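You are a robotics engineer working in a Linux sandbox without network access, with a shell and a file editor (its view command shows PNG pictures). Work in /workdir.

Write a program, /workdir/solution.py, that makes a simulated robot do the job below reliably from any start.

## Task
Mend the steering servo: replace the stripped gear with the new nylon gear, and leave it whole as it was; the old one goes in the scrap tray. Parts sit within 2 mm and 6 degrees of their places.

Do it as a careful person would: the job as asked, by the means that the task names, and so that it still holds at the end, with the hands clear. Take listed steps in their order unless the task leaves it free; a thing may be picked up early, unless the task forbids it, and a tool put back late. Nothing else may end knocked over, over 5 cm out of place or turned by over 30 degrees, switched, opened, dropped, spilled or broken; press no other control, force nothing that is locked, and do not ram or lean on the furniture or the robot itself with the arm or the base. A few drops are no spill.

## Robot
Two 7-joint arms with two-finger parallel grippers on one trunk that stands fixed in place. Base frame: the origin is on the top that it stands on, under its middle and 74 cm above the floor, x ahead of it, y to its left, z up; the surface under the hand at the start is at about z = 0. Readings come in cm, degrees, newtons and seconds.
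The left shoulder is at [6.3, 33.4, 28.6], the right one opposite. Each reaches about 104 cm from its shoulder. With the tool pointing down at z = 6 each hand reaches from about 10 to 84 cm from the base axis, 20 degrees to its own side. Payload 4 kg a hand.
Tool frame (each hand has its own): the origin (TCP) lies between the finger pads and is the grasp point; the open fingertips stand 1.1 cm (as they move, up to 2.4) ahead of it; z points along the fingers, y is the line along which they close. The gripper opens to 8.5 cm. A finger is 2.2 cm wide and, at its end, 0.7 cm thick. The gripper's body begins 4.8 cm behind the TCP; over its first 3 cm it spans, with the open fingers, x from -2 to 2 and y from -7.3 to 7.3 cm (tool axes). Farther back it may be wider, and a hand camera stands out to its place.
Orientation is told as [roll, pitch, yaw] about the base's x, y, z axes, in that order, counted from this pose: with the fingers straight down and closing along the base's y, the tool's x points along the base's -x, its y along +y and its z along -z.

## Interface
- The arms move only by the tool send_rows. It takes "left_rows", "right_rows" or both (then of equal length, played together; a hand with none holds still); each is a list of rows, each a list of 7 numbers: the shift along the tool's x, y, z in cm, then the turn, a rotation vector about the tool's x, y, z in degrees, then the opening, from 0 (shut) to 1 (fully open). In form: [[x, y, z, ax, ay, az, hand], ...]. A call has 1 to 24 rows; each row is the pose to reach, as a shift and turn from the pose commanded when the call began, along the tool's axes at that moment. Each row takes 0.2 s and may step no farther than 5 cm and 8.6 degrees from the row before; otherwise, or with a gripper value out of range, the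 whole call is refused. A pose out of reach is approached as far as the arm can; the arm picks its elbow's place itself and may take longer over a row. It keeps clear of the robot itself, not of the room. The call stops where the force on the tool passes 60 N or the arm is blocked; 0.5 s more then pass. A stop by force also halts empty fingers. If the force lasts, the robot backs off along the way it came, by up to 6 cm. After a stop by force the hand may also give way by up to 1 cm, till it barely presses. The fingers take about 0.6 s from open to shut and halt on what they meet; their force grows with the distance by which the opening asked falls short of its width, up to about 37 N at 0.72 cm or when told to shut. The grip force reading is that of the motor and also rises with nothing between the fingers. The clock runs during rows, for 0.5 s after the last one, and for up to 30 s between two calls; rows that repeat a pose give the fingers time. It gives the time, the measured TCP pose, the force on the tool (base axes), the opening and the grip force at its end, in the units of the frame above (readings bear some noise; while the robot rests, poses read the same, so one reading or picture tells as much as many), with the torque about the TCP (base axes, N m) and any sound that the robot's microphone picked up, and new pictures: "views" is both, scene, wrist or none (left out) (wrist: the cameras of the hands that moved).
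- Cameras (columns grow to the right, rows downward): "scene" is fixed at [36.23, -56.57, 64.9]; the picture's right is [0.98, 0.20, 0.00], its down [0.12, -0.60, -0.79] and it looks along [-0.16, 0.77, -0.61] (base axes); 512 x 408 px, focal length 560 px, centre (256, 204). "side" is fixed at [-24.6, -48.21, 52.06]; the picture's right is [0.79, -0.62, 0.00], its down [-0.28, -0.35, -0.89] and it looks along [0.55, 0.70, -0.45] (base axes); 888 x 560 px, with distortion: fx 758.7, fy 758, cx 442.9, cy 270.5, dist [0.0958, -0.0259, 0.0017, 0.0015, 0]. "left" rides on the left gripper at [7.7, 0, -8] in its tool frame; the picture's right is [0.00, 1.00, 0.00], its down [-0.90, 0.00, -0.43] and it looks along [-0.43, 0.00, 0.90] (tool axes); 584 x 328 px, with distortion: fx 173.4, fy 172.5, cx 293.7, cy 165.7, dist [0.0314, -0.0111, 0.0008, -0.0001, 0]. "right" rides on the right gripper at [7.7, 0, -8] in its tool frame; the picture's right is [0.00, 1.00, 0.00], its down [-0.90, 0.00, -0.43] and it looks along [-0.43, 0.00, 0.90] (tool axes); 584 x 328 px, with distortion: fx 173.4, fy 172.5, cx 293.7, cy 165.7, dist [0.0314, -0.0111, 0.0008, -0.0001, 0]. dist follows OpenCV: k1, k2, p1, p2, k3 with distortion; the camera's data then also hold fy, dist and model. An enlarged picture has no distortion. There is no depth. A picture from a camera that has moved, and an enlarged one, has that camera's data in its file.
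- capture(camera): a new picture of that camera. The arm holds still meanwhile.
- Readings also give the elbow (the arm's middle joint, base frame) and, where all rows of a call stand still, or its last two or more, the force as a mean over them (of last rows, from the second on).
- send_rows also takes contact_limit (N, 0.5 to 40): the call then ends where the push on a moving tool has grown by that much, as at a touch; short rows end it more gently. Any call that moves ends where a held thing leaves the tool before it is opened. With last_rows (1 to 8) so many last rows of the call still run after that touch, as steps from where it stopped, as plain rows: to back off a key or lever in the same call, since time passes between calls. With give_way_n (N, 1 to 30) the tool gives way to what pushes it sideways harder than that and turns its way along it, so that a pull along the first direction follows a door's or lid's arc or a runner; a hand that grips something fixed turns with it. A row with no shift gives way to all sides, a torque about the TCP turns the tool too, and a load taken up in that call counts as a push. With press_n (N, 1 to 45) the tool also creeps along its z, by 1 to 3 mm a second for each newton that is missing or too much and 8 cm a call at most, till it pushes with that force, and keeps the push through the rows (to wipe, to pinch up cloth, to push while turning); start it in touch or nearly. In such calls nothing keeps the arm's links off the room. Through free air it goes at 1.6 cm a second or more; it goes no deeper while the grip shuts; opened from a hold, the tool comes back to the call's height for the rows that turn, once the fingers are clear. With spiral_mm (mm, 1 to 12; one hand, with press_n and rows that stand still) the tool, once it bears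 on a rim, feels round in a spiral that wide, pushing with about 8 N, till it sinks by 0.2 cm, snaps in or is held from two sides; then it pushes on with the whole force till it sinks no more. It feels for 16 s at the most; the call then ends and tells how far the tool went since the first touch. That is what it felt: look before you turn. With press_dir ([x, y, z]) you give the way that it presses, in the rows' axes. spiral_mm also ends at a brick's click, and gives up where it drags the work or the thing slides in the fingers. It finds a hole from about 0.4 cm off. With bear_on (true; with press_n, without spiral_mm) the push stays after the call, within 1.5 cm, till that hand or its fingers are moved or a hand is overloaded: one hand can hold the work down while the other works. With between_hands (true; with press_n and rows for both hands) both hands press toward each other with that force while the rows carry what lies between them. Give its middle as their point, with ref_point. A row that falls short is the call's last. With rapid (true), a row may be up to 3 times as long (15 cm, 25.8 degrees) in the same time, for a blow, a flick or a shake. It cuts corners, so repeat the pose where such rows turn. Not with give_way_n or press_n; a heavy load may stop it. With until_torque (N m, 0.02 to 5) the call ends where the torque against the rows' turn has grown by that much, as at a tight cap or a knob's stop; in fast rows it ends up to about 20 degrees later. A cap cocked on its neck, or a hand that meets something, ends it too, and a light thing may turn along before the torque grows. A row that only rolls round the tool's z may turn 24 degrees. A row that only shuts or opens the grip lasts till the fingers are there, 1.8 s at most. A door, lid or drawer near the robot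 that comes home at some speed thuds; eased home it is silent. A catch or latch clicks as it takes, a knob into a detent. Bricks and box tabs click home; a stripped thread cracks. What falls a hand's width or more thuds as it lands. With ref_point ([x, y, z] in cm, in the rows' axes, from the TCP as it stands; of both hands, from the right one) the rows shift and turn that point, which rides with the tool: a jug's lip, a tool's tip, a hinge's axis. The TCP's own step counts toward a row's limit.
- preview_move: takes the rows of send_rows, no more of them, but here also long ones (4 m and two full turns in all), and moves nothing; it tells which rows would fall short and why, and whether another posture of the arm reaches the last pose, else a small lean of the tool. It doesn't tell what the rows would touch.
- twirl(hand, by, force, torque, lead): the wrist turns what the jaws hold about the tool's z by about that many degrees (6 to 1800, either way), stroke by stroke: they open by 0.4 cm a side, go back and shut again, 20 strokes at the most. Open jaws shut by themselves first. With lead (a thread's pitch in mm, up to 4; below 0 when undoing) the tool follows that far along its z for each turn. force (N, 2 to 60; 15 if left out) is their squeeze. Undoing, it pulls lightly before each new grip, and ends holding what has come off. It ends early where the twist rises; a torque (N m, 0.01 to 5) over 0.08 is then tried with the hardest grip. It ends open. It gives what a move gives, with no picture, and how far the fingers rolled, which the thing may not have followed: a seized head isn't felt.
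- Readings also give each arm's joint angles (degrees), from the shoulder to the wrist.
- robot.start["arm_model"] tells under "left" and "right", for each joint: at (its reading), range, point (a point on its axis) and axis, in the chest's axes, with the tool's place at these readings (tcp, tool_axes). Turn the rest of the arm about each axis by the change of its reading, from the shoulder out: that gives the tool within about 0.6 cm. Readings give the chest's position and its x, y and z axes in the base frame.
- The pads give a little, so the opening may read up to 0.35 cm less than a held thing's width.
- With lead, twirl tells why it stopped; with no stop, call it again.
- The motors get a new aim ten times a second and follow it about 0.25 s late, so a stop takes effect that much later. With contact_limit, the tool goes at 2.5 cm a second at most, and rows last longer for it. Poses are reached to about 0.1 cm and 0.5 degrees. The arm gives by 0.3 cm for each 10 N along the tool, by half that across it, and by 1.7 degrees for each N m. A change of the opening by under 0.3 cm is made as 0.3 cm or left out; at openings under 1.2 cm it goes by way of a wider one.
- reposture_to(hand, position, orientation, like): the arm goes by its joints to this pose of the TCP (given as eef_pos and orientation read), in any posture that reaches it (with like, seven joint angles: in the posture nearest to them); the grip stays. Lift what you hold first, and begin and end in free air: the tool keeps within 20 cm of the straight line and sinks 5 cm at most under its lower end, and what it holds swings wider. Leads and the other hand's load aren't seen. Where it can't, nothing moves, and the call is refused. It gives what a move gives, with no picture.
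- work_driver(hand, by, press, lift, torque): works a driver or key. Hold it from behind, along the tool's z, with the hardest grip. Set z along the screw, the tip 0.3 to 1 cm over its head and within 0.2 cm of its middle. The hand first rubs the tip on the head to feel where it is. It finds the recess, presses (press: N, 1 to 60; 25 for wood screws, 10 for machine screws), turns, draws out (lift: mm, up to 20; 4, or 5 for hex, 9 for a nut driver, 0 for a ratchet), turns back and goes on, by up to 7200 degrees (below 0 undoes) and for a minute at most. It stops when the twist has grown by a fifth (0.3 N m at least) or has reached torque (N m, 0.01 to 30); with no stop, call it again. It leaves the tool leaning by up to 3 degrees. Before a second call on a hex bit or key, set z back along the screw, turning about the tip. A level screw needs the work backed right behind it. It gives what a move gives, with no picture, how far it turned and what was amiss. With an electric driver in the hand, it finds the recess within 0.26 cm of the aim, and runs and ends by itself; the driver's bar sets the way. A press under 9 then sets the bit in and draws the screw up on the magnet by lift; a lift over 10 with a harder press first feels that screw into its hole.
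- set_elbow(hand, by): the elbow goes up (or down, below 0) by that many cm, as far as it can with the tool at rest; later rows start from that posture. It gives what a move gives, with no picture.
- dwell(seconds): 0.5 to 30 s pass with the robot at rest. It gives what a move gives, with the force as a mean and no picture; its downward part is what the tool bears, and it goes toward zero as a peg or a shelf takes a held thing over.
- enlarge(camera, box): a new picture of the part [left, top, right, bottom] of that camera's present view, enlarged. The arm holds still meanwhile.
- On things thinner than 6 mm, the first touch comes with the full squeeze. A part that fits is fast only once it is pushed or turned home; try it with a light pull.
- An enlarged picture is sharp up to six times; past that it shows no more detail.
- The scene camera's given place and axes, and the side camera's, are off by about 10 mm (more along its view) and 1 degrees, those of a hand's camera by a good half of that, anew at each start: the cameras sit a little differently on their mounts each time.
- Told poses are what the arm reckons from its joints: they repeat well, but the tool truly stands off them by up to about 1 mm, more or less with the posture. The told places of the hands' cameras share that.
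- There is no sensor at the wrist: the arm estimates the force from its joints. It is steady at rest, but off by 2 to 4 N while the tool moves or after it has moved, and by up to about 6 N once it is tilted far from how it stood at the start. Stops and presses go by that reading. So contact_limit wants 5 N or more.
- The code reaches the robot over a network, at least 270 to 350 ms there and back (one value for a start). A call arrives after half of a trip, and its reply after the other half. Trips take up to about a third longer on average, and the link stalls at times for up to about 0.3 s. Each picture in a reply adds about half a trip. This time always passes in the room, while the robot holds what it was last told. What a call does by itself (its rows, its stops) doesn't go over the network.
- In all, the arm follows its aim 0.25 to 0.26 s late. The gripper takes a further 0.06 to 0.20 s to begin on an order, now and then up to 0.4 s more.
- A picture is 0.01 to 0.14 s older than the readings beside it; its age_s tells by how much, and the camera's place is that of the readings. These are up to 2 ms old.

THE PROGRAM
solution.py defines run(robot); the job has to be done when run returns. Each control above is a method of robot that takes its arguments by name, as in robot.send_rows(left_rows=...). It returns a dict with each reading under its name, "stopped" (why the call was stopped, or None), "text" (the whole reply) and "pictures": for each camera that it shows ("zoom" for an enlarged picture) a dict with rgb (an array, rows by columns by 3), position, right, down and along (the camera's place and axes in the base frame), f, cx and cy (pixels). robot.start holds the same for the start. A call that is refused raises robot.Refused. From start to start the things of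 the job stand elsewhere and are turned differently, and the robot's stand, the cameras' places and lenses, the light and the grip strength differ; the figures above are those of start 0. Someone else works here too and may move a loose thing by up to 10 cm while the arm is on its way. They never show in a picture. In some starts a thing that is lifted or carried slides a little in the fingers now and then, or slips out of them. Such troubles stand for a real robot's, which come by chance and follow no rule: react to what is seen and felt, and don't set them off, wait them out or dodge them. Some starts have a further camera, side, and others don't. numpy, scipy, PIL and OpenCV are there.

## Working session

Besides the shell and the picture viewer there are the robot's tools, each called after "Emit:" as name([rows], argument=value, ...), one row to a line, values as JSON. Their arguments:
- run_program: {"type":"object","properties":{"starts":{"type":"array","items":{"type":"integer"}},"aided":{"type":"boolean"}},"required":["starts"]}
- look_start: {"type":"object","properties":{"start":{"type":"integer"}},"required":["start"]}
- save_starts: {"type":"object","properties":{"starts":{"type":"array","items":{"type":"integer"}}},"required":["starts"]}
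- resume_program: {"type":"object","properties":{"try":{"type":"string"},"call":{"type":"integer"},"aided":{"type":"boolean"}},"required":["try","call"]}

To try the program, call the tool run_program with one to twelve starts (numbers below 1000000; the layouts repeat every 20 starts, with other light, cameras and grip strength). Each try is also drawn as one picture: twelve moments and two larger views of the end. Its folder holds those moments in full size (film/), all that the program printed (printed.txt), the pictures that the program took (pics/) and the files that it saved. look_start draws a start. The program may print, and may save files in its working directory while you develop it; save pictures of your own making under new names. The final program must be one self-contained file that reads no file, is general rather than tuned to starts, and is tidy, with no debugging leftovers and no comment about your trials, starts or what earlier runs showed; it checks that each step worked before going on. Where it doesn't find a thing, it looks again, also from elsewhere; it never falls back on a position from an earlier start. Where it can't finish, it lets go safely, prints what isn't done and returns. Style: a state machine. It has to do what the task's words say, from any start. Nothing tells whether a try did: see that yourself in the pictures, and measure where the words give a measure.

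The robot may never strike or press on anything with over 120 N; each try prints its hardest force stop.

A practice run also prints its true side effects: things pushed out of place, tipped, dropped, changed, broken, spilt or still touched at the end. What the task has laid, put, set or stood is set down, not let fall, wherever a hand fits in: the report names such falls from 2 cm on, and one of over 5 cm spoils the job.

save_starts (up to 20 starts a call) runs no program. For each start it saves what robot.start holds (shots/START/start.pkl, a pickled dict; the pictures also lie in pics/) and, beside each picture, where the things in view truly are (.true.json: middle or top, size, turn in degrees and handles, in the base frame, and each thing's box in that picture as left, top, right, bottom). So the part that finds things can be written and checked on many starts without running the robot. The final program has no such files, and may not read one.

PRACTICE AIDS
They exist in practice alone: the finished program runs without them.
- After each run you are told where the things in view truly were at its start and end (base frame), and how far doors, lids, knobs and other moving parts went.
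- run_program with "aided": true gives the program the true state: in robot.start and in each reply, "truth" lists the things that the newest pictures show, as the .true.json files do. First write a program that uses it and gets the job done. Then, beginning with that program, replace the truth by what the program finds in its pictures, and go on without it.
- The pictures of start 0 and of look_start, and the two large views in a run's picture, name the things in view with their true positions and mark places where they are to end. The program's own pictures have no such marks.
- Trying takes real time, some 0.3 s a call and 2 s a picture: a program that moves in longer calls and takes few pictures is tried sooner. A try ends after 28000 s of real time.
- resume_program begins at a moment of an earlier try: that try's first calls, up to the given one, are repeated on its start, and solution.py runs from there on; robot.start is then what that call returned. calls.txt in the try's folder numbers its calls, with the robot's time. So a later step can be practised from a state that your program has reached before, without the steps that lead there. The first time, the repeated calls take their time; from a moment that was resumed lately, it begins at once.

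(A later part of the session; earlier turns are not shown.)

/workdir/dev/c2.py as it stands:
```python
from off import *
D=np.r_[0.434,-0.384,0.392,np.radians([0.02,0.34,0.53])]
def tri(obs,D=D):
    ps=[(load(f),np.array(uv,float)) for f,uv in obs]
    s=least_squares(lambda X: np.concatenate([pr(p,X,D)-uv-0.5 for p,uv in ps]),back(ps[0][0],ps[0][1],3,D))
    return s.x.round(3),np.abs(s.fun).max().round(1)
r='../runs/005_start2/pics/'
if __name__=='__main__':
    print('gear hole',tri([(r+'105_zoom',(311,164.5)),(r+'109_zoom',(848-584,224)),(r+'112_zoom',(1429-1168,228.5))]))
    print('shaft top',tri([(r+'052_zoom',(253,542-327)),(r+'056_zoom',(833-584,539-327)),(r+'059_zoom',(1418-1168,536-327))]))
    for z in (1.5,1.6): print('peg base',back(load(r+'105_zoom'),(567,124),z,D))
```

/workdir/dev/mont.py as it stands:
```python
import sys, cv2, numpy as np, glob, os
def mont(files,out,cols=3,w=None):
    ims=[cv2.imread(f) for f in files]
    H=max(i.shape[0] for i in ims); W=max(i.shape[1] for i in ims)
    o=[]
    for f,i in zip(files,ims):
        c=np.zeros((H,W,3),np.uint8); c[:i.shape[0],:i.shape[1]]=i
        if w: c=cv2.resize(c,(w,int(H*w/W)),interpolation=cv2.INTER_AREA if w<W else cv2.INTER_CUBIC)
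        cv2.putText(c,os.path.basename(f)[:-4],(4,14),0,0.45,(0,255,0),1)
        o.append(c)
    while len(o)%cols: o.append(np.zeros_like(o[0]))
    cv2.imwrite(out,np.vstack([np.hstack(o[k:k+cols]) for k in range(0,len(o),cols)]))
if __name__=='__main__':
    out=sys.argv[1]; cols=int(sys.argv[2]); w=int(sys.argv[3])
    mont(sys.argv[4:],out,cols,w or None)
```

```bash
cd /workdir; cat > dev/lib1.py <<'EOF'
import numpy as np, cv2, pickle
from scipy.spatial.transform import Rotation as Rot
R0=np.diag([-1.,1.,-1.])
def rot(yaw,pitch=0,roll=0): return Rot.from_euler('xyz',[roll,pitch,yaw],degrees=True).as_matrix()@R0
def unit(a): return np.array([np.cos(np.radians(a)),np.sin(np.radians(a)),0.])
def wrap(a): return (a+180)%360-180
def split(R):
    z=-R[:,2]; ax=np.cross([0,0,1],z); s=np.linalg.norm(ax)
    lean=ax*(np.degrees(np.arctan2(s,z[2]))/s) if s>1e-9 else np.zeros(3)
    M=Rot.from_rotvec(-lean,degrees=True).as_matrix()@R@R0
    return np.degrees(np.arctan2(M[1,0],M[0,0])),lean
def join(yaw,lean): return Rot.from_rotvec(lean,degrees=True).as_matrix()@rot(yaw)
class Arm:
    def __init__(s,robot,side):
        s.r=robot; s.side=side; s.last=robot.start; s.grip=s.g('grip_width')/8.52; s.sh=np.array([6.3,33.4 if side=='left' else -33.4,28.6])
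        s.grip=min(s.grip,1); s.cp=s.p; s.cR=s.R
    def take(s,r):
        if s.side+'_eef_pos' in r: s.last=r
        return r
    @property
    def p(s): return np.array(s.last[s.side+'_eef_pos'])
    @property
    def R(s):
        o=s.last[s.side+'_orientation']; return rot(o[2],o[1],o[0])
    def g(s,k): return s.last[s.side+'_'+k]
    def say(s,tag=''):
        print(tag,'t',s.last['t'],'p',s.g('eef_pos'),'o',s.g('orientation'),'e',(s.p-s.cp).round(2).tolist(),Rot.from_matrix(s.R@s.cR.T).as_rotvec(degrees=True).round(1).tolist(),'F',s.g('contact_force'),'w',s.g('grip_width'),s.g('grasp_force'))
        extra=[l for l in s.last['text'].split('\n') if not l.startswith(('t:','left_','right_','chest')) and 'joints allow' not in l]
        if extra: print('     ',extra)
    def rows(s,rows,**kw):
        r=s.take(s.r.send_rows(**{s.side+'_rows':[[float(x) for x in r] for r in rows]},**kw))
        s.cp=s.cp+s.cR@rows[-1][:3]; s.cR=s.cR@Rot.from_rotvec(rows[-1][3:6],degrees=True).as_matrix()
        if r['stopped'] or 'press_n' in kw: s.cp,s.cR=s.p,s.R
        return r
    def az(s,p): return np.degrees(np.arctan2(p[1]-s.sh[1],p[0]-s.sh[0]))
    def go(s,p=None,R=None,grip=None,step=3.0,hold=1,**kw):
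        p=s.cp if p is None else np.array(p,float); R=s.cR if R is None else R
        if grip is not None: s.grip=grip
        y0,l0=split(s.cR); y1,l1=split(R); p0=s.cp
        j7=s.g('joint angles')[6]; est=s.az(p0)+(j7-180 if s.side=='right' else -180-j7)
        y0=est+wrap(y0-est); y1=s.az(p)-180+wrap(y1-s.az(p)+180)
        if abs(wrap(y1-y0))<20: y1=y0+wrap(y1-y0)
        n=max(1,int(np.ceil(max(np.linalg.norm(p-p0)/step,(abs(y1-y0)+np.linalg.norm(l1-l0))/8))))
        poses=[(p0+(p-p0)*k/n,join(y0+(y1-y0)*k/n,l0+(l1-l0)*k/n)) for k in range(1,n+1)]+[(p,R)]*hold
        for i in range(0,len(poses),22):
            r=s.rows([[*(s.cR.T@(a-s.cp)),*Rot.from_matrix(s.cR.T@b).as_rotvec(degrees=True),s.grip] for a,b in poses[i:i+22]],**kw)
            if r['stopped']: break
        return r
    def fix(s,p,R,**kw):
        "move by the measured error"
        return s.go(s.cp+(np.array(p)-s.p),R@s.R.T@s.cR,**kw)
    def jaws(s,w,n=1):
        s.grip=w/8.5
        return s.rows([[0,0,0,0,0,0,s.grip]]*n)
    def shot(s,cam=None):
        cam=cam or s.side
        r=s.r.capture(camera=cam); return r['pictures'][cam]
    def zoom(s,pic,X,k=5,cam=None):
        u,v=proj(pic,X); H,W=pic['rgb'].shape[:2]; w,h=W/k/2,H/k/2
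        u=np.clip(u,w,W-w); v=np.clip(v,h,H-h)
        r=s.r.enlarge(camera=cam or s.side,box=[int(u-w),int(v-h),int(u+w),int(v+h)])
        return r['pictures']['zoom']
def proj(pic,X):
    d=np.array(X,float)-pic['position']; z=d@pic['along']
    return pic['cx']+pic['f']*(d@pic['right'])/z, pic['cy']+pic.get('fy',pic['f'])*(d@pic['down'])/z
def truth(r,name):
    for t in r.get('truth',[]):
        if t['name']==name and 'centre' in t: return t
def tr(robot):
    for t in robot.capture(camera='scene').get('truth'):
        if t['name'] not in ('leaflet','teal club t-shirt','repair board','scrap tray'): print('   ',t['name'],t['centre'],t['yaw'],t['tilt'],t['foot_top_z'])
def camof(a):
    return dict(position=a.p+a.R@[7.74,0,-8.04],right=a.R@[0,1,0],down=a.R@[-.9015,0,-.4328],along=a.R@[-.4328,0,.9015],f=173.4,cx=293.7,cy=165.7,rgb=np.zeros((328,584,3)))
def zm(a,X,k): return a.zoom(camof(a),X,k)
def sink(a,xy,zs,R,**kw):
    for z in zs:
        r=a.fix([*xy[:2],z],R,step=0.25,**kw); a.say('  sink %.2f dxy %s'%(z,(a.p[:2]-xy[:2]).round(2)))
        if r['stopped']: break
EOF
cat > dev/t4.py <<'EOF'
def run(robot):
    b=Arm(robot,'left'); st=robot.start
    a=Arm(robot,'right')
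    yaw=-132.4; H=np.array([38.655,13.465,8.5]); cov=H-1.95*unit(yaw)-[0,0,2]
    G=np.array([30.356,4.792,1.9]); PEG=np.array([26.1,3.98,2.0])
    b.go([28,45,45])
    R=rot(yaw); top=H+[0,0,.65]
    a.go([*H[:2],16],R,grip=4/8.5); a.say()
    sink(a,H,[13,11.5,11,10.6],R)
    a.jaws(1.5); a.say('grip'); zm(a,top,6)
    a.go(a.cp+[0,0,4],step=1); a.say('up')
    P=H*[1,1,0]+unit(yaw-90)*7+unit(yaw)*-3; PH=P
    a.go(P+[0,0,14.6]); a.say(); a.go(P+[0,0,4.6]); a.say()
    a.go(P+[0,0,3.0],step=0.1,contact_limit=5); a.say('down')
    a.jaws(4); a.go(P+[0,0,14])
    a.go([*cov[:2],14],R,grip=5.5/8.5); a.say()
    sink(a,cov,[11,9.5,8.5,8.0],R)
    a.jaws(2.5); a.say('grip cover'); zm(a,cov+[0,0,1],1.8)
    a.go(a.cp+[0,0,5],step=0.5); a.say('up'); zm(a,cov+[0,0,5],1.8)
    P=cov*[1,1,0]-unit(yaw)*12.5; PC=P
    a.go(P+[0,0,14]); a.go(P+[0,0,4.6]); a.say()
    a.go(P+[0,0,3.2],step=0.1,contact_limit=5); a.say('down')
    a.jaws(5.5); a.go(P+[0,0,14]); 
    for dy in (0,70,-70):
        a.go(np.array([*cov[:2],12]),rot(yaw+dy),grip=1); a.say(); zm(a,H-[0,0,1.5],6); zm(a,cov,3.5)
    a.go([*PEG[:2],14],R)
    for dy in (0,70,-70):
        a.go(np.array([*PEG[:2],7]),rot(yaw+dy),grip=1); zm(a,PEG,6)
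    a.go([*PEG[:2],14],R)
    a.go(PC+[0,0,14],R)
    for dy in (0,70):
        a.go(PC+[0,0,8],rot(yaw+dy),grip=1); zm(a,PC+[0,0,3],2.5)
    a.go(PC+[0,0,14],R)
    a.go([*H[:2],14],R); tr(robot)
EOF
cat dev/lib1.py dev/t4.py > solution.py
```

```text
(no output)
```

Emit:
run_program(starts=[2], aided=true)

```text
start 2: the program ran to its end; ended at 100 s after 53 calls; force stops 0; side effects: none; picture: runs/006_start2/film.png
truly, at the start (base frame, cm): steering servo middle [39.9, 14.8, 4.2], turned -132.0 degrees; nylon gear middle [30.4, 4.8, 1.9], turned 139.0 degrees; gear cover middle [40.0, 14.9, 6.5], turned -132.0 degrees; blue servo horn middle [38.7, 13.5, 8.5], turned -132.0 degrees; scrap tray top [23.0, -3.4, 1.5], turned -162.0 degrees; leaflet middle [49.5, -11.4, 13.3], turned -137.0 degrees; teal club t-shirt middle [69.5, 43.9, 4.3], its own corners (two of the hem, then the upper outer ends) [[77.9, 53.2, 0.9], [69.2, 41.3, 0.2], [69.0, 58.2, 0.3], [79.7, 45.3, 0.1]], the middle of its top edge [58.3, 36.7, 1.1], 13% lying open; scrap tray middle [23.0, -3.4, 2.4], turned -162.0 degrees; repair board middle [36.0, 10.3, 1.4], turned -129.0 degrees
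truly, at the end (base frame, cm): steering servo middle [39.7, 14.7, 4.2], turned -132.0 degrees; brass gear middle [40.9, 15.9, 6.0], turned -132.0 degrees; nylon gear middle [30.4, 4.8, 1.9], turned 139.0 degrees; output gear middle [38.6, 13.4, 7.1], turned -133.0 degrees; gear cover middle [48.3, 24.1, 2.4], turned -132.0 degrees; blue servo horn middle [35.6, 20.5, 1.8], turned -132.0 degrees; stripped gear middle [39.8, 14.6, 6.3], turned -132.0 degrees; scrap tray top [23.0, -3.4, 1.5], turned -162.0 degrees; repair board middle [36.0, 10.3, 1.4], turned -129.0 degrees; scrap tray middle [23.0, -3.4, 2.4], turned -162.0 degrees; leaflet middle [49.5, -11.4, 13.3], turned -137.0 degrees; teal club t-shirt middle [69.5, 43.9, 4.3], its own corners (two of the hem, then the upper outer ends) [[77.9, 53.2, 0.9], [69.2, 41.3, 0.2], [69.0, 58.2, 0.3], [79.7, 45.3, 0.1]], the middle of its top edge [58.3, 36.7, 1.1], 13% lying open
[1.0, -0.7, 0.6] w 2.55 33.8
down t 26.8 p [35.55, 20.45, 3.77] o [0.0, 0.0, -132.6] e [0.0, 0.0, 0.0] [0.0, 0.0, 0.0] F [1.0, -0.7, 2.1] w 2.55 34.1
      ["stopped in row 13 (right hand): the force on the tool changed by as much as was asked; the commanded pose now lies on the row's line, as far along as the tool got"]
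 t 31.6 p [39.95, 14.86, 13.97] o [0.0, 0.0, -132.6] e [-0.02, -0.04, -0.03] [0.0, 0.0, -0.2] F [-0.4, -0.5, 0.3] w 5.52 0.1
  sink 11.00 dxy [-0.04 -0.02] t 35.1 p [39.93, 14.88, 11.04] o [0.0, 0.0, -132.1] e [-0.06, -0.07, 0.01] [0.0, 0.0, 0.1] F [0.3, -0.2, 1.5] w 5.52 0.1
  sink 9.50 dxy [0.01 0.05] t 37.7 p [39.98, 14.95, 9.47] o [0.0, 0.0, -132.6] e [-0.05, -0.02, -0.02] [0.0, 0.0, -0.1] F [0.9, -1.0, 1.5] w 5.52 0.0
  sink 8.50 dxy [ 0.   -0.03] t 39.6 p [39.97, 14.87, 8.49] o [0.0, 0.0, -132.1] e [-0.05, -0.06, -0.03] [0.0, 0.0, 0.2] F [0.1, -1.6, 1.2] w 5.52 0.0
  sink 8.00 dxy [-0.01  0.07] t 41.1 p [39.96, 14.97, 8.02] o [0.0, 0.0, -132.6] e [-0.06, 0.01, -0.01] [0.0, 0.0, 0.0] F [-0.1, -0.4, 1.4] w 5.52 0.0
grip cover t 42.5 p [39.98, 14.95, 8.03] o [0.0, 0.1, -132.6] e [-0.04, -0.01, -0.0] [0.1, -0.1, 0.0] F [0.3, -0.9, 1.7] w 3.48 29.7
up t 46.1 p [39.97, 14.94, 13.03] o [0.0, 0.1, -132.6] e [-0.05, -0.02, 0.0] [0.1, -0.1, 0.0] F [-0.5, -1.2, -0.6] w 3.48 30.0
      ['heard: pop']
 t 50.5 p [48.32, 24.17, 4.65] o [0.0, 0.1, -132.6] e [-0.08, 0.03, 0.05] [0.1, -0.1, 0.0] F [-0.7, 0.2, 1.3] w 3.48 29.9
down t 53.6 p [48.34, 24.16, 3.93] o [0.0, 0.1, -132.6] e [0.0, 0.0, 0.0] [0.0, 0.0, 0.0] F [-0.2, -1.9, 1.9] w 3.48 29.9
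      ["stopped in row 11 (right hand): the force on the tool changed by as much as was asked; the commanded pose now lies on the row's line, as far along as the tool got"]
 t 58.9 p [39.97, 14.92, 11.98] o [0.3, 0.0, -132.1] e [0.0, 0.02, -0.02] [-0.2, -0.2, 0.3] F [-1.0, 0.0, 0.3] w 8.47 0.0
 t 62.7 p [39.98, 14.87, 11.98] o [-0.2, -0.2, -62.2] e [0.01, -0.03, -0.02] [-0.3, 0.1, 0.2] F [-0.6, -0.4, 1.2] w 8.47 0.0
 t 68.3 p [39.98, 14.9, 11.94] o [0.0, 0.1, 157.8] e [0.01, -0.0, -0.06] [-0.0, -0.1, 0.2] F [0.2, -1.2, 1.6] w 8.47 0.0
    steering servo [39.7, 14.7, 4.2] -132.0 0 [1.1, 7.3]
    brass gear [40.9, 15.9, 6.0] -132.0 0 [5.5, 6.5]
    nylon gear [30.4, 4.8, 1.9] 139.0 0 [1.1, 2.7]
    output gear [38.6, 13.4, 7.1] -133.0 0 [5.5, 8.8]
    gear cover [48.3, 24.1, 2.4] -132.0 0 [1.1, 3.6]
    blue servo horn [35.6, 20.5, 1.8] -132.0 0 [1.1, 2.4]
    stripped gear [39.8, 14.6, 6.3] -132.0 0 [5.5, 7.1]
```

```bash
cd /workdir; cut -c1-200 runs/006_start2/printed.txt | head -10; cat runs/006_start2/calls.txt | cut -c1-100 | tail -4; ls runs/006_start2/pics/*.png | xargs -n1 basename | tr '\n' ' ';  python3 dev/mont.py dev/a.png 3 0 $(ls runs/006_start2/pics/*.png | grep -v 000_ | grep -v scene| tail -12)
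```

```text
 t 7.3 p [38.65, 13.49, 15.97] o [0.1, -0.2, -132.2] e [-0.01, 0.03, -0.03] [-0.2, 0.1, 0.2] F [0.0, -0.9, 0.5] w 4.05 0.0
  sink 13.00 dxy [-0.01 -0.07] t 10.8 p [38.65, 13.39, 13.01] o [0.0, -0.1, -132.6] e [-0.01, -0.05, -0.02] [-0.3, 0.1, 0.0] F [-0.8, -0.7, 1.6] w 4.05 0.1
  sink 11.50 dxy [0.02 0.02] t 13.2 p [38.67, 13.48, 11.58] o [-0.3, 0.3, -132.6] e [0.0, -0.03, 0.06] [0.1, 0.1, -0.2] F [0.4, -1.7, 0.6] w 4.05 0.0
  sink 11.00 dxy [0.   0.05] t 14.9 p [38.66, 13.52, 10.94] o [0.0, 0.0, -132.1] e [0.01, 0.02, 0.0] [0.1, 0.1, 0.1] F [0.1, -0.3, 1.8] w 4.05 0.1
  sink 10.60 dxy [-0.02 -0.02] t 16.3 p [38.64, 13.45, 10.56] o [0.0, 0.0, -132.6] e [-0.01, 0.01, -0.04] [0.1, 0.1, -0.1] F [-0.3, -0.7, 2.1] w 4.05 0.1
grip t 17.5 p [38.65, 13.46, 10.57] o [0.0, 0.0, -132.6] e [0.0, 0.02, -0.03] [0.1, 0.1, -0.1] F [-0.5, -0.7, 2.1] w 2.55 33.6
up t 19.8 p [38.64, 13.42, 14.64] o [0.0, 0.0, -132.6] e [-0.01, -0.02, 0.04] [0.1, 0.1, -0.1] F [-0.5, -0.2, 0.7] w 2.55 33.9
 t 21.4 p [35.51, 20.41, 14.63] o [0.0, 0.0, -132.6] e [0.0, 0.01, 0.03] [0.1, 0.1, -0.1] F [-0.3, -0.7, 0.9] w 2.55 33.9
 t 23.3 p [35.52, 20.42, 4.58] o [0.0, 0.0, -132.6] e [0.01, 0.02, -0.02] [0.1, 0.1, -0.1] F [1.0, -0.7, 0.6] w 2.55 33.8
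down t 26.8 p [35.55, 20.45, 3.77] o [0.0, 0.0, -132.6] e [0.0, 0.0, 0.0] [0.0, 0.0, 0.0] F [1.0, -0.7, 2.1] w 2.55 34.1
50 94.3 s enlarge
51 97.3 s send_rows
52 99.7 s send_rows
53 100.0 s capture
000_left.png 000_right.png 000_scene.png 000_side.png 010_zoom.png 027_zoom.png 030_zoom.png 039_zoom.png 040_zoom.png 042_zoom.png 043_zoom.png 046_zoom.png 047_zoom.png 051_zoom.png 053_zoom.png 056_zoom.png 061_zoom.png 063_zoom.png 068_scene.png 
```

View /workdir/dev/a.png

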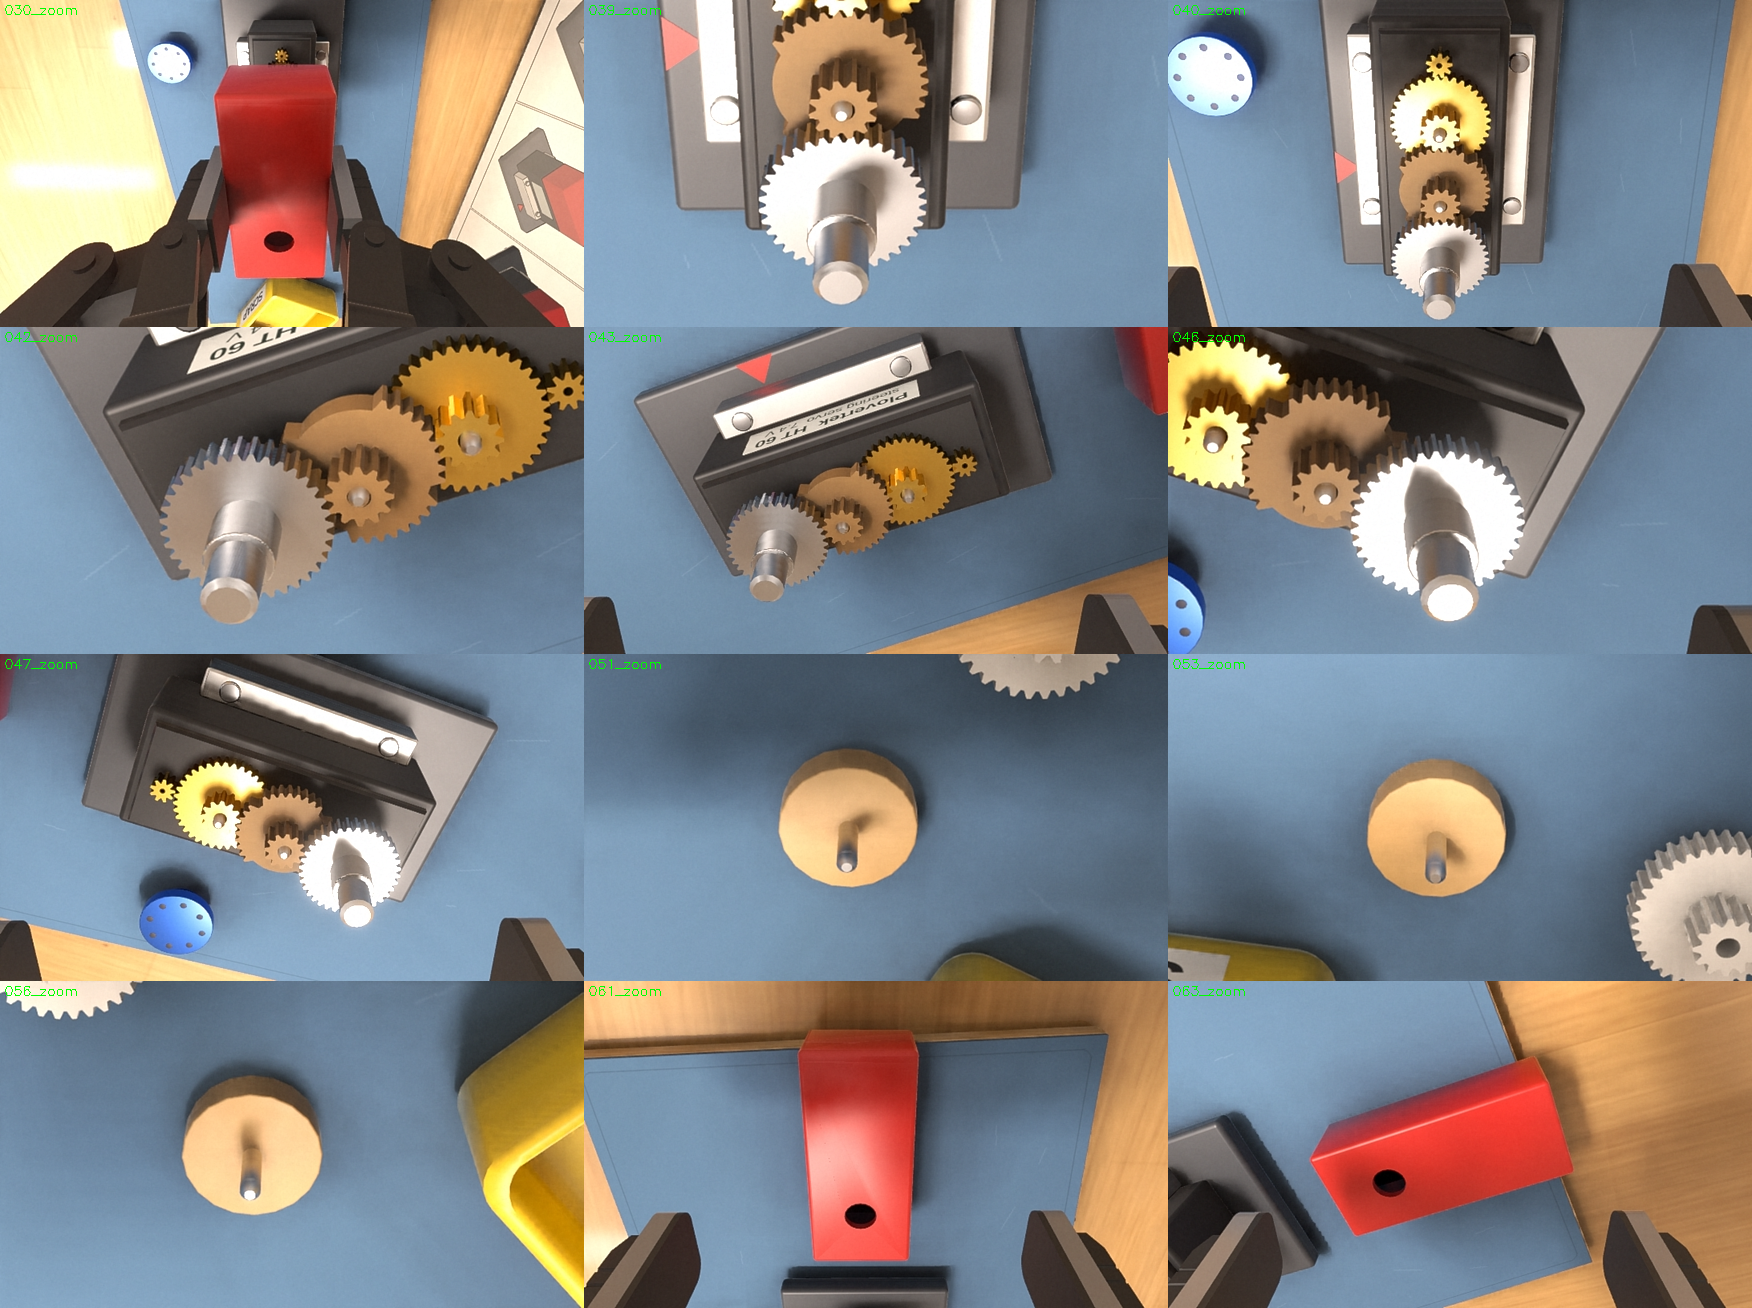

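```bash
cd /workdir/dev; cat > c3.py <<'EOF'
from c2 import *
r='../runs/006_start2/pics/'
print('peg tip',tri([(r+'051_zoom',(847-584,867-654)),(r+'053_zoom',(1436-1168,878-654)),(r+'056_zoom',(250,1194.5-981))]))
print('pin2 tip',tri([(r+'039_zoom',(841-584,115)),(r+'042_zoom',(357,499-327)),(r+'046_zoom',(1325-1168,498-327))]))
print('pin1 tip',tri([(r+'040_zoom',(1439-1168,138)),(r+'042_zoom',(469,444-327)),(r+'046_zoom',(1213-1168,447-327))]))
print('shaft',tri([(r+'039_zoom',(840-584,286)),(r+'042_zoom',(229,604-327)),(r+'046_zoom',(1448-1168,601-327))]))
print('motor',tri([(r+'040_zoom',(1440-1168,65)),(r+'042_zoom',(567,390-327)),(r+'047_zoom',(162,791-654))]))
print('hole',tri([(r+'061_zoom',(860.5-584,1216-981)),(r+'063_zoom',(1389-1168,1183-981))]))
EOF
python3 c3.py
```

```text
peg tip (array([26.209,  3.938,  2.602]), np.float64(1.3))
pin2 tip (array([39.695, 14.572,  7.159]), np.float64(0.6))
pin1 tip (array([40.828, 15.837,  6.668]), np.float64(1.3))
shaft (array([38.546, 13.317,  8.723]), np.float64(0.9))
motor (array([41.909, 16.954,  5.927]), np.float64(0.8))
hole (array([46.982, 22.623,  3.498]), np.float64(0.3))
```

```bash
cd /workdir; cat > dev/t5.py <<'EOF'
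def run(robot):
    a=Arm(robot,'right') if 'right_eef_pos' in robot.start else None
    if a is None:
        robot.start=robot.dwell(seconds=0.5); a=Arm(robot,'right')
    yaw=-132.3; R=rot(yaw)
    P3=np.array([38.55,13.317,0]); P2=np.array([39.695,14.572,0]); G=np.array([30.356,4.792,0]); PEG=np.array([26.209,3.938,0]); T=np.array([23,-3.4,0])
    Z=lambda P,z: P+[0,0,z]
    a.go(Z(P3,12),R,grip=3.3/8.5)
    a.go(Z(P3,8.6),R,step=1); a.say()
    a.jaws(1.2); a.say('grip out'); zm(a,Z(P3,7.5),5)
    a.go(Z(P3,9.1),R,step=0.25); a.say()
    a.go(Z(P3,12.6),R,step=1); a.say('up'); zm(a,Z(P3,9.5),3.5); zm(a,Z(P3,11.5),5); tr(robot)
    a.go(Z(PEG,12.6)); a.go(Z(PEG,7.3)); a.say('over peg'); zm(a,Z(PEG,4),3.5)
    a.go(Z(PEG,6.0),step=0.5); a.say()
    a.go(Z(PEG,4.2),step=0.1,contact_limit=6); a.say('on peg')
    a.jaws(3.3); a.go(Z(PEG,8)); zm(a,Z(PEG,3),5); tr(robot)
    a.go(Z(PEG,13)); a.go(Z(P2,13)); zm(a,Z(P2,6.5),5)
    a.go(Z(P2,8.1),step=1); a.say()
    a.jaws(1.2); a.say('grip old'); zm(a,Z(P2,6.5),5)
    a.go(Z(P2,8.6),R,step=0.25); a.say()
    a.go(Z(P2,13),R,step=1); a.say('up'); zm(a,Z(P2,9),3.5); tr(robot)
    a.go(Z(T,13)); a.go(Z(T,4.6)); a.say('over tray'); a.shot()
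    a.go(Z(T,3.0),step=0.1,contact_limit=5); a.say('in tray')
    a.jaws(3.0); a.go(Z(T,13)); zm(a,Z(T,2),4); tr(robot)
    for dy in (0,70,-70):
        a.go(Z(P2,12),rot(yaw+dy),grip=1); a.say(); zm(a,Z(P2,6),6); zm(a,Z(P2,4),3)
    a.go(Z(G,12),R,grip=3.3/8.5); a.go(Z(G,3.7)); a.say()
    a.jaws(1.2); a.say('grip new'); zm(a,Z(G,2.2),5)
    a.go(Z(G,13)); a.go(Z(P2,13)); a.go(Z(P2,11.5)); a.say(); zm(a,Z(P2,8.5),3.5); tr(robot)
    a.go(Z(P2,10.1),step=0.5); a.say()
    a.go(Z(P2,7.7),step=0.1,contact_limit=6); a.say('on pin')
    a.jaws(3.3); a.go(Z(P2,13)); zm(a,Z(P2,6.5),5); tr(robot)
EOF
cat dev/lib1.py dev/t5.py > solution.py
```

```text
(no output)
```

Emit:
resume_program(try="006_start2", call=52, aided=true)

```text
start 2: the program ran to its end; ended at 186 s after 61 calls; force stops 0; side effects: none; picture: runs/007_start2/film.png
truly, at the start (base frame, cm): steering servo middle [39.9, 14.8, 4.2], turned -132.0 degrees; nylon gear middle [30.4, 4.8, 1.9], turned 139.0 degrees; gear cover middle [40.0, 14.9, 6.5], turned -132.0 degrees; blue servo horn middle [38.7, 13.5, 8.5], turned -132.0 degrees; scrap tray top [23.0, -3.4, 1.5], turned -162.0 degrees; leaflet middle [49.5, -11.4, 13.3], turned -137.0 degrees; teal club t-shirt middle [69.5, 43.9, 4.3], its own corners (two of the hem, then the upper outer ends) [[77.9, 53.2, 0.9], [69.2, 41.3, 0.2], [69.0, 58.2, 0.3], [79.7, 45.3, 0.1]], the middle of its top edge [58.3, 36.7, 1.1], 13% lying open; scrap tray middle [23.0, -3.4, 2.4], turned -162.0 degrees; repair board middle [36.0, 10.3, 1.4], turned -129.0 degrees
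truly, at the end (base frame, cm): steering servo middle [39.7, 14.7, 4.2], turned -133.0 degrees; brass gear middle [40.8, 15.9, 6.0], turned -132.0 degrees; nylon gear middle [39.7, 14.7, 6.3], turned 138.0 degrees; output gear middle [26.3, 4.0, 3.3], turned -131.0 degrees; gear cover middle [48.3, 24.1, 2.4], turned -132.0 degrees; blue servo horn middle [35.6, 20.5, 1.8], turned -132.0 degrees; stripped gear middle [23.1, -3.4, 2.3], turned -132.0 degrees; scrap tray top [23.0, -3.4, 1.5], turned -162.0 degrees; repair board middle [36.0, 10.3, 1.4], turned -129.0 degrees; scrap tray middle [23.0, -3.4, 2.4], turned -162.0 degrees; leaflet middle [49.5, -11.4, 13.3], turned -137.0 degrees; teal club t-shirt middle [69.5, 43.9, 4.3], its own corners (two of the hem, then the upper outer ends) [[77.9, 53.2, 0.9], [69.2, 41.3, 0.2], [69.0, 58.2, 0.3], [79.7, 45.3, 0.1]], the middle of its top edge [58.3, 36.7, 1.1], 13% lying open
31.7
      ["stopped in row 9 (right hand): the force on the tool changed by as much as was asked; the commanded pose now lies on the row's line, as far along as the tool got"]
    steering servo [39.7, 14.7, 4.2] -132.0 0 [1.1, 7.3]
    brass gear [40.9, 15.9, 6.0] -132.0 0 [5.5, 6.5]
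    nylon gear [30.4, 4.9, 1.9] 139.0 0 [1.1, 2.7]
    output gear [26.3, 4.0, 3.3] -131.0 0 [1.7, 5.0]
    gear cover [48.3, 24.1, 2.4] -132.0 0 [1.1, 3.6]
    blue servo horn [35.6, 20.5, 1.8] -132.0 0 [1.1, 2.4]
    stripped gear [23.1, -3.4, 2.3] -132.0 0 [1.5, 3.1]
 t 150.0 p [39.69, 14.61, 11.9] o [0.2, -0.3, -132.6] e [-0.0, 0.04, -0.1] [-0.4, 0.1, -0.3] F [-0.3, 0.0, 1.3] w 8.51 0.1
 t 153.9 p [39.69, 14.6, 11.91] o [-0.1, -0.2, -62.3] e [-0.01, 0.03, -0.09] [-0.2, -0.0, -0.0] F [-0.4, -0.9, 0.6] w 8.51 0.0
 t 159.5 p [39.65, 14.62, 11.92] o [0.3, 0.0, 157.6] e [-0.05, 0.05, -0.08] [-0.3, 0.1, -0.1] F [-0.4, -1.9, 1.4] w 8.51 0.1
 t 165.0 p [30.37, 4.76, 3.61] o [0.0, 0.0, -132.3] e [0.01, -0.03, -0.09] [-0.0, 0.0, -0.0] F [0.1, -1.1, 1.3] w 3.28 0.1
grip new t 166.5 p [30.36, 4.76, 3.62] o [0.0, 0.0, -132.2] e [0.0, -0.03, -0.08] [-0.0, 0.0, 0.1] F [-0.3, -1.1, 1.2] w 2.29 33.1
 t 172.2 p [39.7, 14.6, 11.38] o [0.0, -0.1, -132.3] e [0.01, 0.03, -0.12] [-0.1, 0.1, -0.0] F [-0.2, -1.1, 0.4] w 2.29 33.2
    steering servo [39.7, 14.7, 4.2] -132.0 0 [1.1, 7.3]
    brass gear [40.9, 15.9, 6.0] -132.0 0 [5.5, 6.5]
    nylon gear [39.8, 14.7, 9.7] 139.0 2 [8.9, 10.6]
    output gear [26.3, 4.0, 3.3] -131.0 0 [1.7, 5.0]
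    gear cover [48.3, 24.1, 2.4] -132.0 0 [1.1, 3.6]
    blue servo horn [35.6, 20.5, 1.8] -132.0 0 [1.1, 2.4]
    stripped gear [23.1, -3.4, 2.3] -132.0 0 [1.5, 3.1]
 t 174.9 p [39.7, 14.62, 9.98] o [0.0, -0.2, -132.3] e [0.01, 0.05, -0.12] [-0.1, 0.1, -0.0] F [-0.2, -1.1, 1.4] w 2.29 32.5
on pin t 181.7 p [39.64, 14.61, 7.92] o [0.0, -0.2, -132.3] e [0.0, 0.0, 0.0] [0.0, 0.0, 0.0] F [-0.8, -0.5, 3.1] w 2.29 32.7
      ["stopped in row 3 (right hand): the force on the tool changed by as much as was asked; the commanded pose now lies on the row's line, as far along as the tool got"]
    steering servo [39.7, 14.7, 4.2] -133.0 0 [1.1, 7.3]
    brass gear [40.8, 15.9, 6.0] -132.0 0 [5.5, 6.5]
    nylon gear [39.7, 14.7, 6.3] 138.0 0 [5.5, 7.1]
    output gear [26.3, 4.0, 3.3] -131.0 0 [1.7, 5.0]
    gear cover [48.3, 24.1, 2.4] -132.0 0 [1.1, 3.6]
    blue servo horn [35.6, 20.5, 1.8] -132.0 0 [1.1, 2.4]
    stripped gear [23.1, -3.4, 2.3] -132.0 0 [1.5, 3.1]
```

```bash
cd /workdir; cut -c1-200 runs/007_start2/printed.txt | grep -v "^    [a-z]" | head -16; cat runs/007_start2/calls.txt | cut -c1-100 | tail -3; ls runs/007_start2/pics/*.png | xargs -n1 basename | tr '\n' ' ';  python3 dev/mont.py dev/a.png 4 470 $(ls runs/007_start2/pics/*zoom.png | tail -20)
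```

```text
 t 102.7 p [38.66, 13.35, 8.57] o [-0.1, -0.3, -132.2] e [0.11, 0.03, -0.03] [-0.2, 0.3, 0.1] F [-0.1, 0.0, 2.1] w 3.32 0.2
grip out t 104.2 p [38.63, 13.37, 8.6] o [-0.2, -0.3, -132.2] e [0.08, 0.05, 0.0] [-0.1, 0.3, 0.1] F [-0.6, 0.2, 2.4] w 2.29 32.4
 t 106.1 p [38.61, 13.35, 9.04] o [-0.1, -0.3, -132.2] e [0.06, 0.03, -0.06] [-0.2, 0.3, 0.1] F [0.0, 0.6, 2.0] w 2.29 32.5
up t 107.9 p [38.62, 13.36, 12.56] o [-0.1, -0.3, -132.2] e [0.07, 0.04, -0.04] [-0.2, 0.3, 0.1] F [-0.8, -0.2, 0.2] w 2.29 31.9
over peg t 113.2 p [26.3, 3.93, 7.23] o [0.0, 0.0, -132.6] e [0.09, -0.01, -0.07] [-0.0, 0.0, -0.3] F [-0.5, 0.5, 1.3] w 2.29 31.5
 t 115.3 p [26.28, 3.96, 5.94] o [0.0, 0.0, -132.6] e [0.07, 0.02, -0.06] [-0.0, 0.0, -0.3] F [-0.1, -0.4, 1.7] w 2.29 31.7
on peg t 119.4 p [26.27, 4.0, 4.72] o [0.0, 0.0, -132.6] e [0.0, 0.0, 0.0] [0.0, 0.0, 0.0] F [-0.7, -1.2, 3.3] w 2.29 31.4
      ["stopped in row 16 (right hand): the force on the tool changed by as much as was asked; the commanded pose now lies on the row's line, as far along as the tool got"]
 t 129.3 p [39.63, 14.6, 8.03] o [0.0, 0.0, -132.6] e [-0.06, 0.03, -0.07] [0.0, 0.0, 0.0] F [0.0, -2.0, 2.6] w 3.37 0.1
grip old t 130.6 p [39.66, 14.59, 8.06] o [0.0, 0.1, -132.6] e [-0.04, 0.02, -0.04] [0.1, -0.1, -0.0] F [0.9, -2.0, 2.3] w 2.29 31.7
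 t 132.5 p [39.66, 14.58, 8.56] o [0.0, 0.1, -132.1] e [-0.04, 0.01, -0.04] [0.1, -0.1, 0.2] F [-0.2, -1.1, 1.0] w 2.29 31.9
up t 134.6 p [39.63, 14.62, 12.98] o [0.0, 0.1, -132.1] e [-0.06, 0.05, -0.02] [0.1, -0.1, 0.2] F [-0.9, 0.2, 1.5] w 2.29 31.8
over tray t 140.1 p [23.01, -3.51, 4.56] o [0.0, 0.0, -132.1] e [0.01, -0.11, -0.04] [0.0, 0.0, 0.2] F [-1.0, -0.2, 2.1] w 2.29 31.0
in tray t 143.3 p [23.03, -3.43, 4.06] o [0.0, 0.1, -132.1] e [0.0, 0.0, 0.0] [0.0, 0.0, 0.0] F [-0.2, 0.8, 1.8] w 2.29 31.7
      ["stopped in row 9 (right hand): the force on the tool changed by as much as was asked; the commanded pose now lies on the row's line, as far along as the tool got"]
 t 150.0 p [39.69, 14.61, 11.9] o [0.2, -0.3, -132.6] e [-0.0, 0.04, -0.1] [-0.4, 0.1, -0.3] F [-0.3, 0.0, 1.3] w 8.51 0.1
111 184.5 s send_rows
112 184.8 s enlarge
113 185.4 s capture
072_zoom.png 076_zoom.png 077_zoom.png 078_scene.png 081_zoom.png 088_zoom.png 089_scene.png 092_zoom.png 096_zoom.png 099_zoom.png 100_scene.png 103_right.png 108_zoom.png 109_scene.png 111_zoom.png 112_zoom.png 114_zoom.png 115_zoom.png 118_zoom.png 119_zoom.png 124_zoom.png 129_zoom.png 130_scene.png 137_zoom.png 138_scene.png 
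```

View /workdir/dev/a.png

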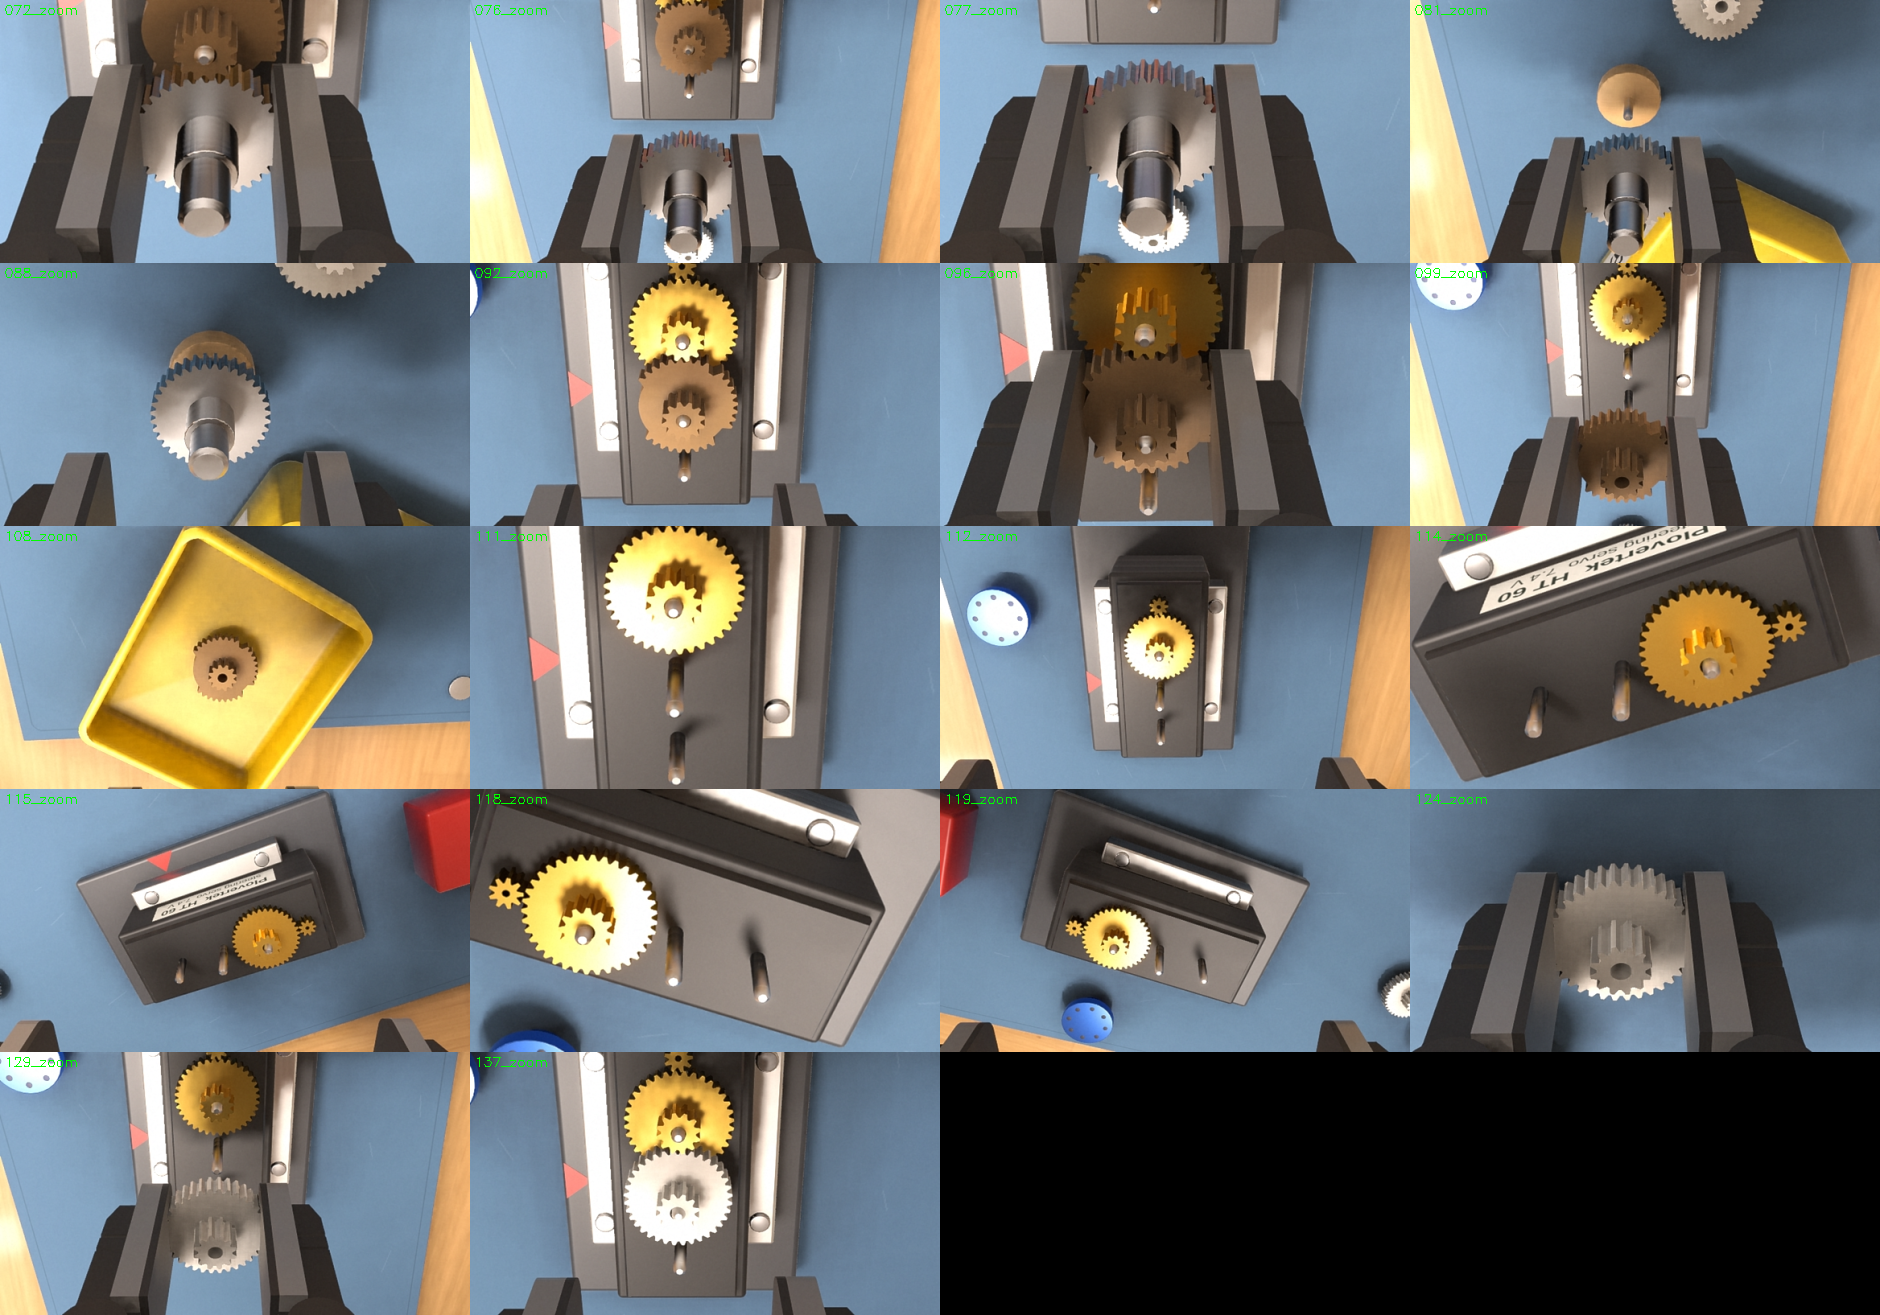

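```bash
cd /workdir; cat > dev/t6.py <<'EOF'
def run(robot):
    robot.start=robot.dwell(seconds=0.5); a=Arm(robot,'right')
    yaw=-132.6; R=rot(yaw)
    P3=np.array([38.53,13.34,0]); P2=np.array([39.68,14.59,0]); PEG=np.array([26.209,3.938,0])
    Z=lambda P,z: P+[0,0,z]
    a.go(Z(PEG,13),R,grip=3.3/8.5); a.go(Z(PEG,4.75)); a.say()
    a.jaws(1.2); a.say('grip out'); zm(a,Z(PEG,3.5),5)
    a.go(Z(PEG,7),step=0.5); a.go(Z(PEG,13)); a.go(Z(P3,13)); a.go(Z(P3,12)); a.say(); zm(a,Z(P3,9),3.5)
    a.go(Z(P3,10.2),step=0.5); a.say()
    a.go(Z(P3,8.2),step=0.1,contact_limit=6); a.say('on pin')
    a.jaws(3.3); a.go(Z(P3,13)); zm(a,Z(P3,7),5); tr(robot)
    C=np.array([46.982,22.623,0])-1.95*unit(yaw); S=P3-1.95*unit(yaw)
    a.go(Z(C,13),grip=5/8.5); a.go(Z(C,3.9)); a.say()
    a.jaws(2.5); a.say('grip cover'); zm(a,Z(C,3),2.2)
    a.go(Z(C,13)); a.go(Z(S,13)); a.say(); zm(a,Z(S,11),2.2); tr(robot)
    a.go(Z(S,11.8),step=0.5); a.say()
    a.go(Z(S,7.7),step=0.15,contact_limit=6); a.say('cover touch'); zm(a,Z(S,7.5),2.2); tr(robot)
    for k in range(6):
        a.go(a.cp-[0,0,0.12]); a.say('press')
    a.go(a.cp+[0,0,0.5]); a.say(); a.jaws(5); a.go(Z(S,13)); zm(a,Z(S,7),3); tr(robot)
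    yaw0=-132.4
    Hp=np.array([35.55,20.45,0])
    a.go(Z(Hp,13),grip=3.6/8.5); a.go(Z(Hp,3.8)); a.say()
    a.jaws(1.5); a.say('grip horn')
    a.go(Z(Hp,14)); a.go(Z(P3,14)); a.say(); zm(a,Z(P3,10.5),3.5); tr(robot)
    a.go(Z(P3,11.9),step=0.5); a.say()
    a.go(Z(P3,10.2),step=0.1,contact_limit=6); a.say('horn touch'); tr(robot)
    for k in range(6):
        a.go(a.cp-[0,0,0.12]); a.say('press')
    a.go(a.cp+[0,0,0.5]); a.say(); a.jaws(3.6); a.go(Z(P3,14)); zm(a,Z(P3,9),5); tr(robot)
EOF
cat dev/lib1.py dev/t6.py > solution.py
```

```text
(no output)
```

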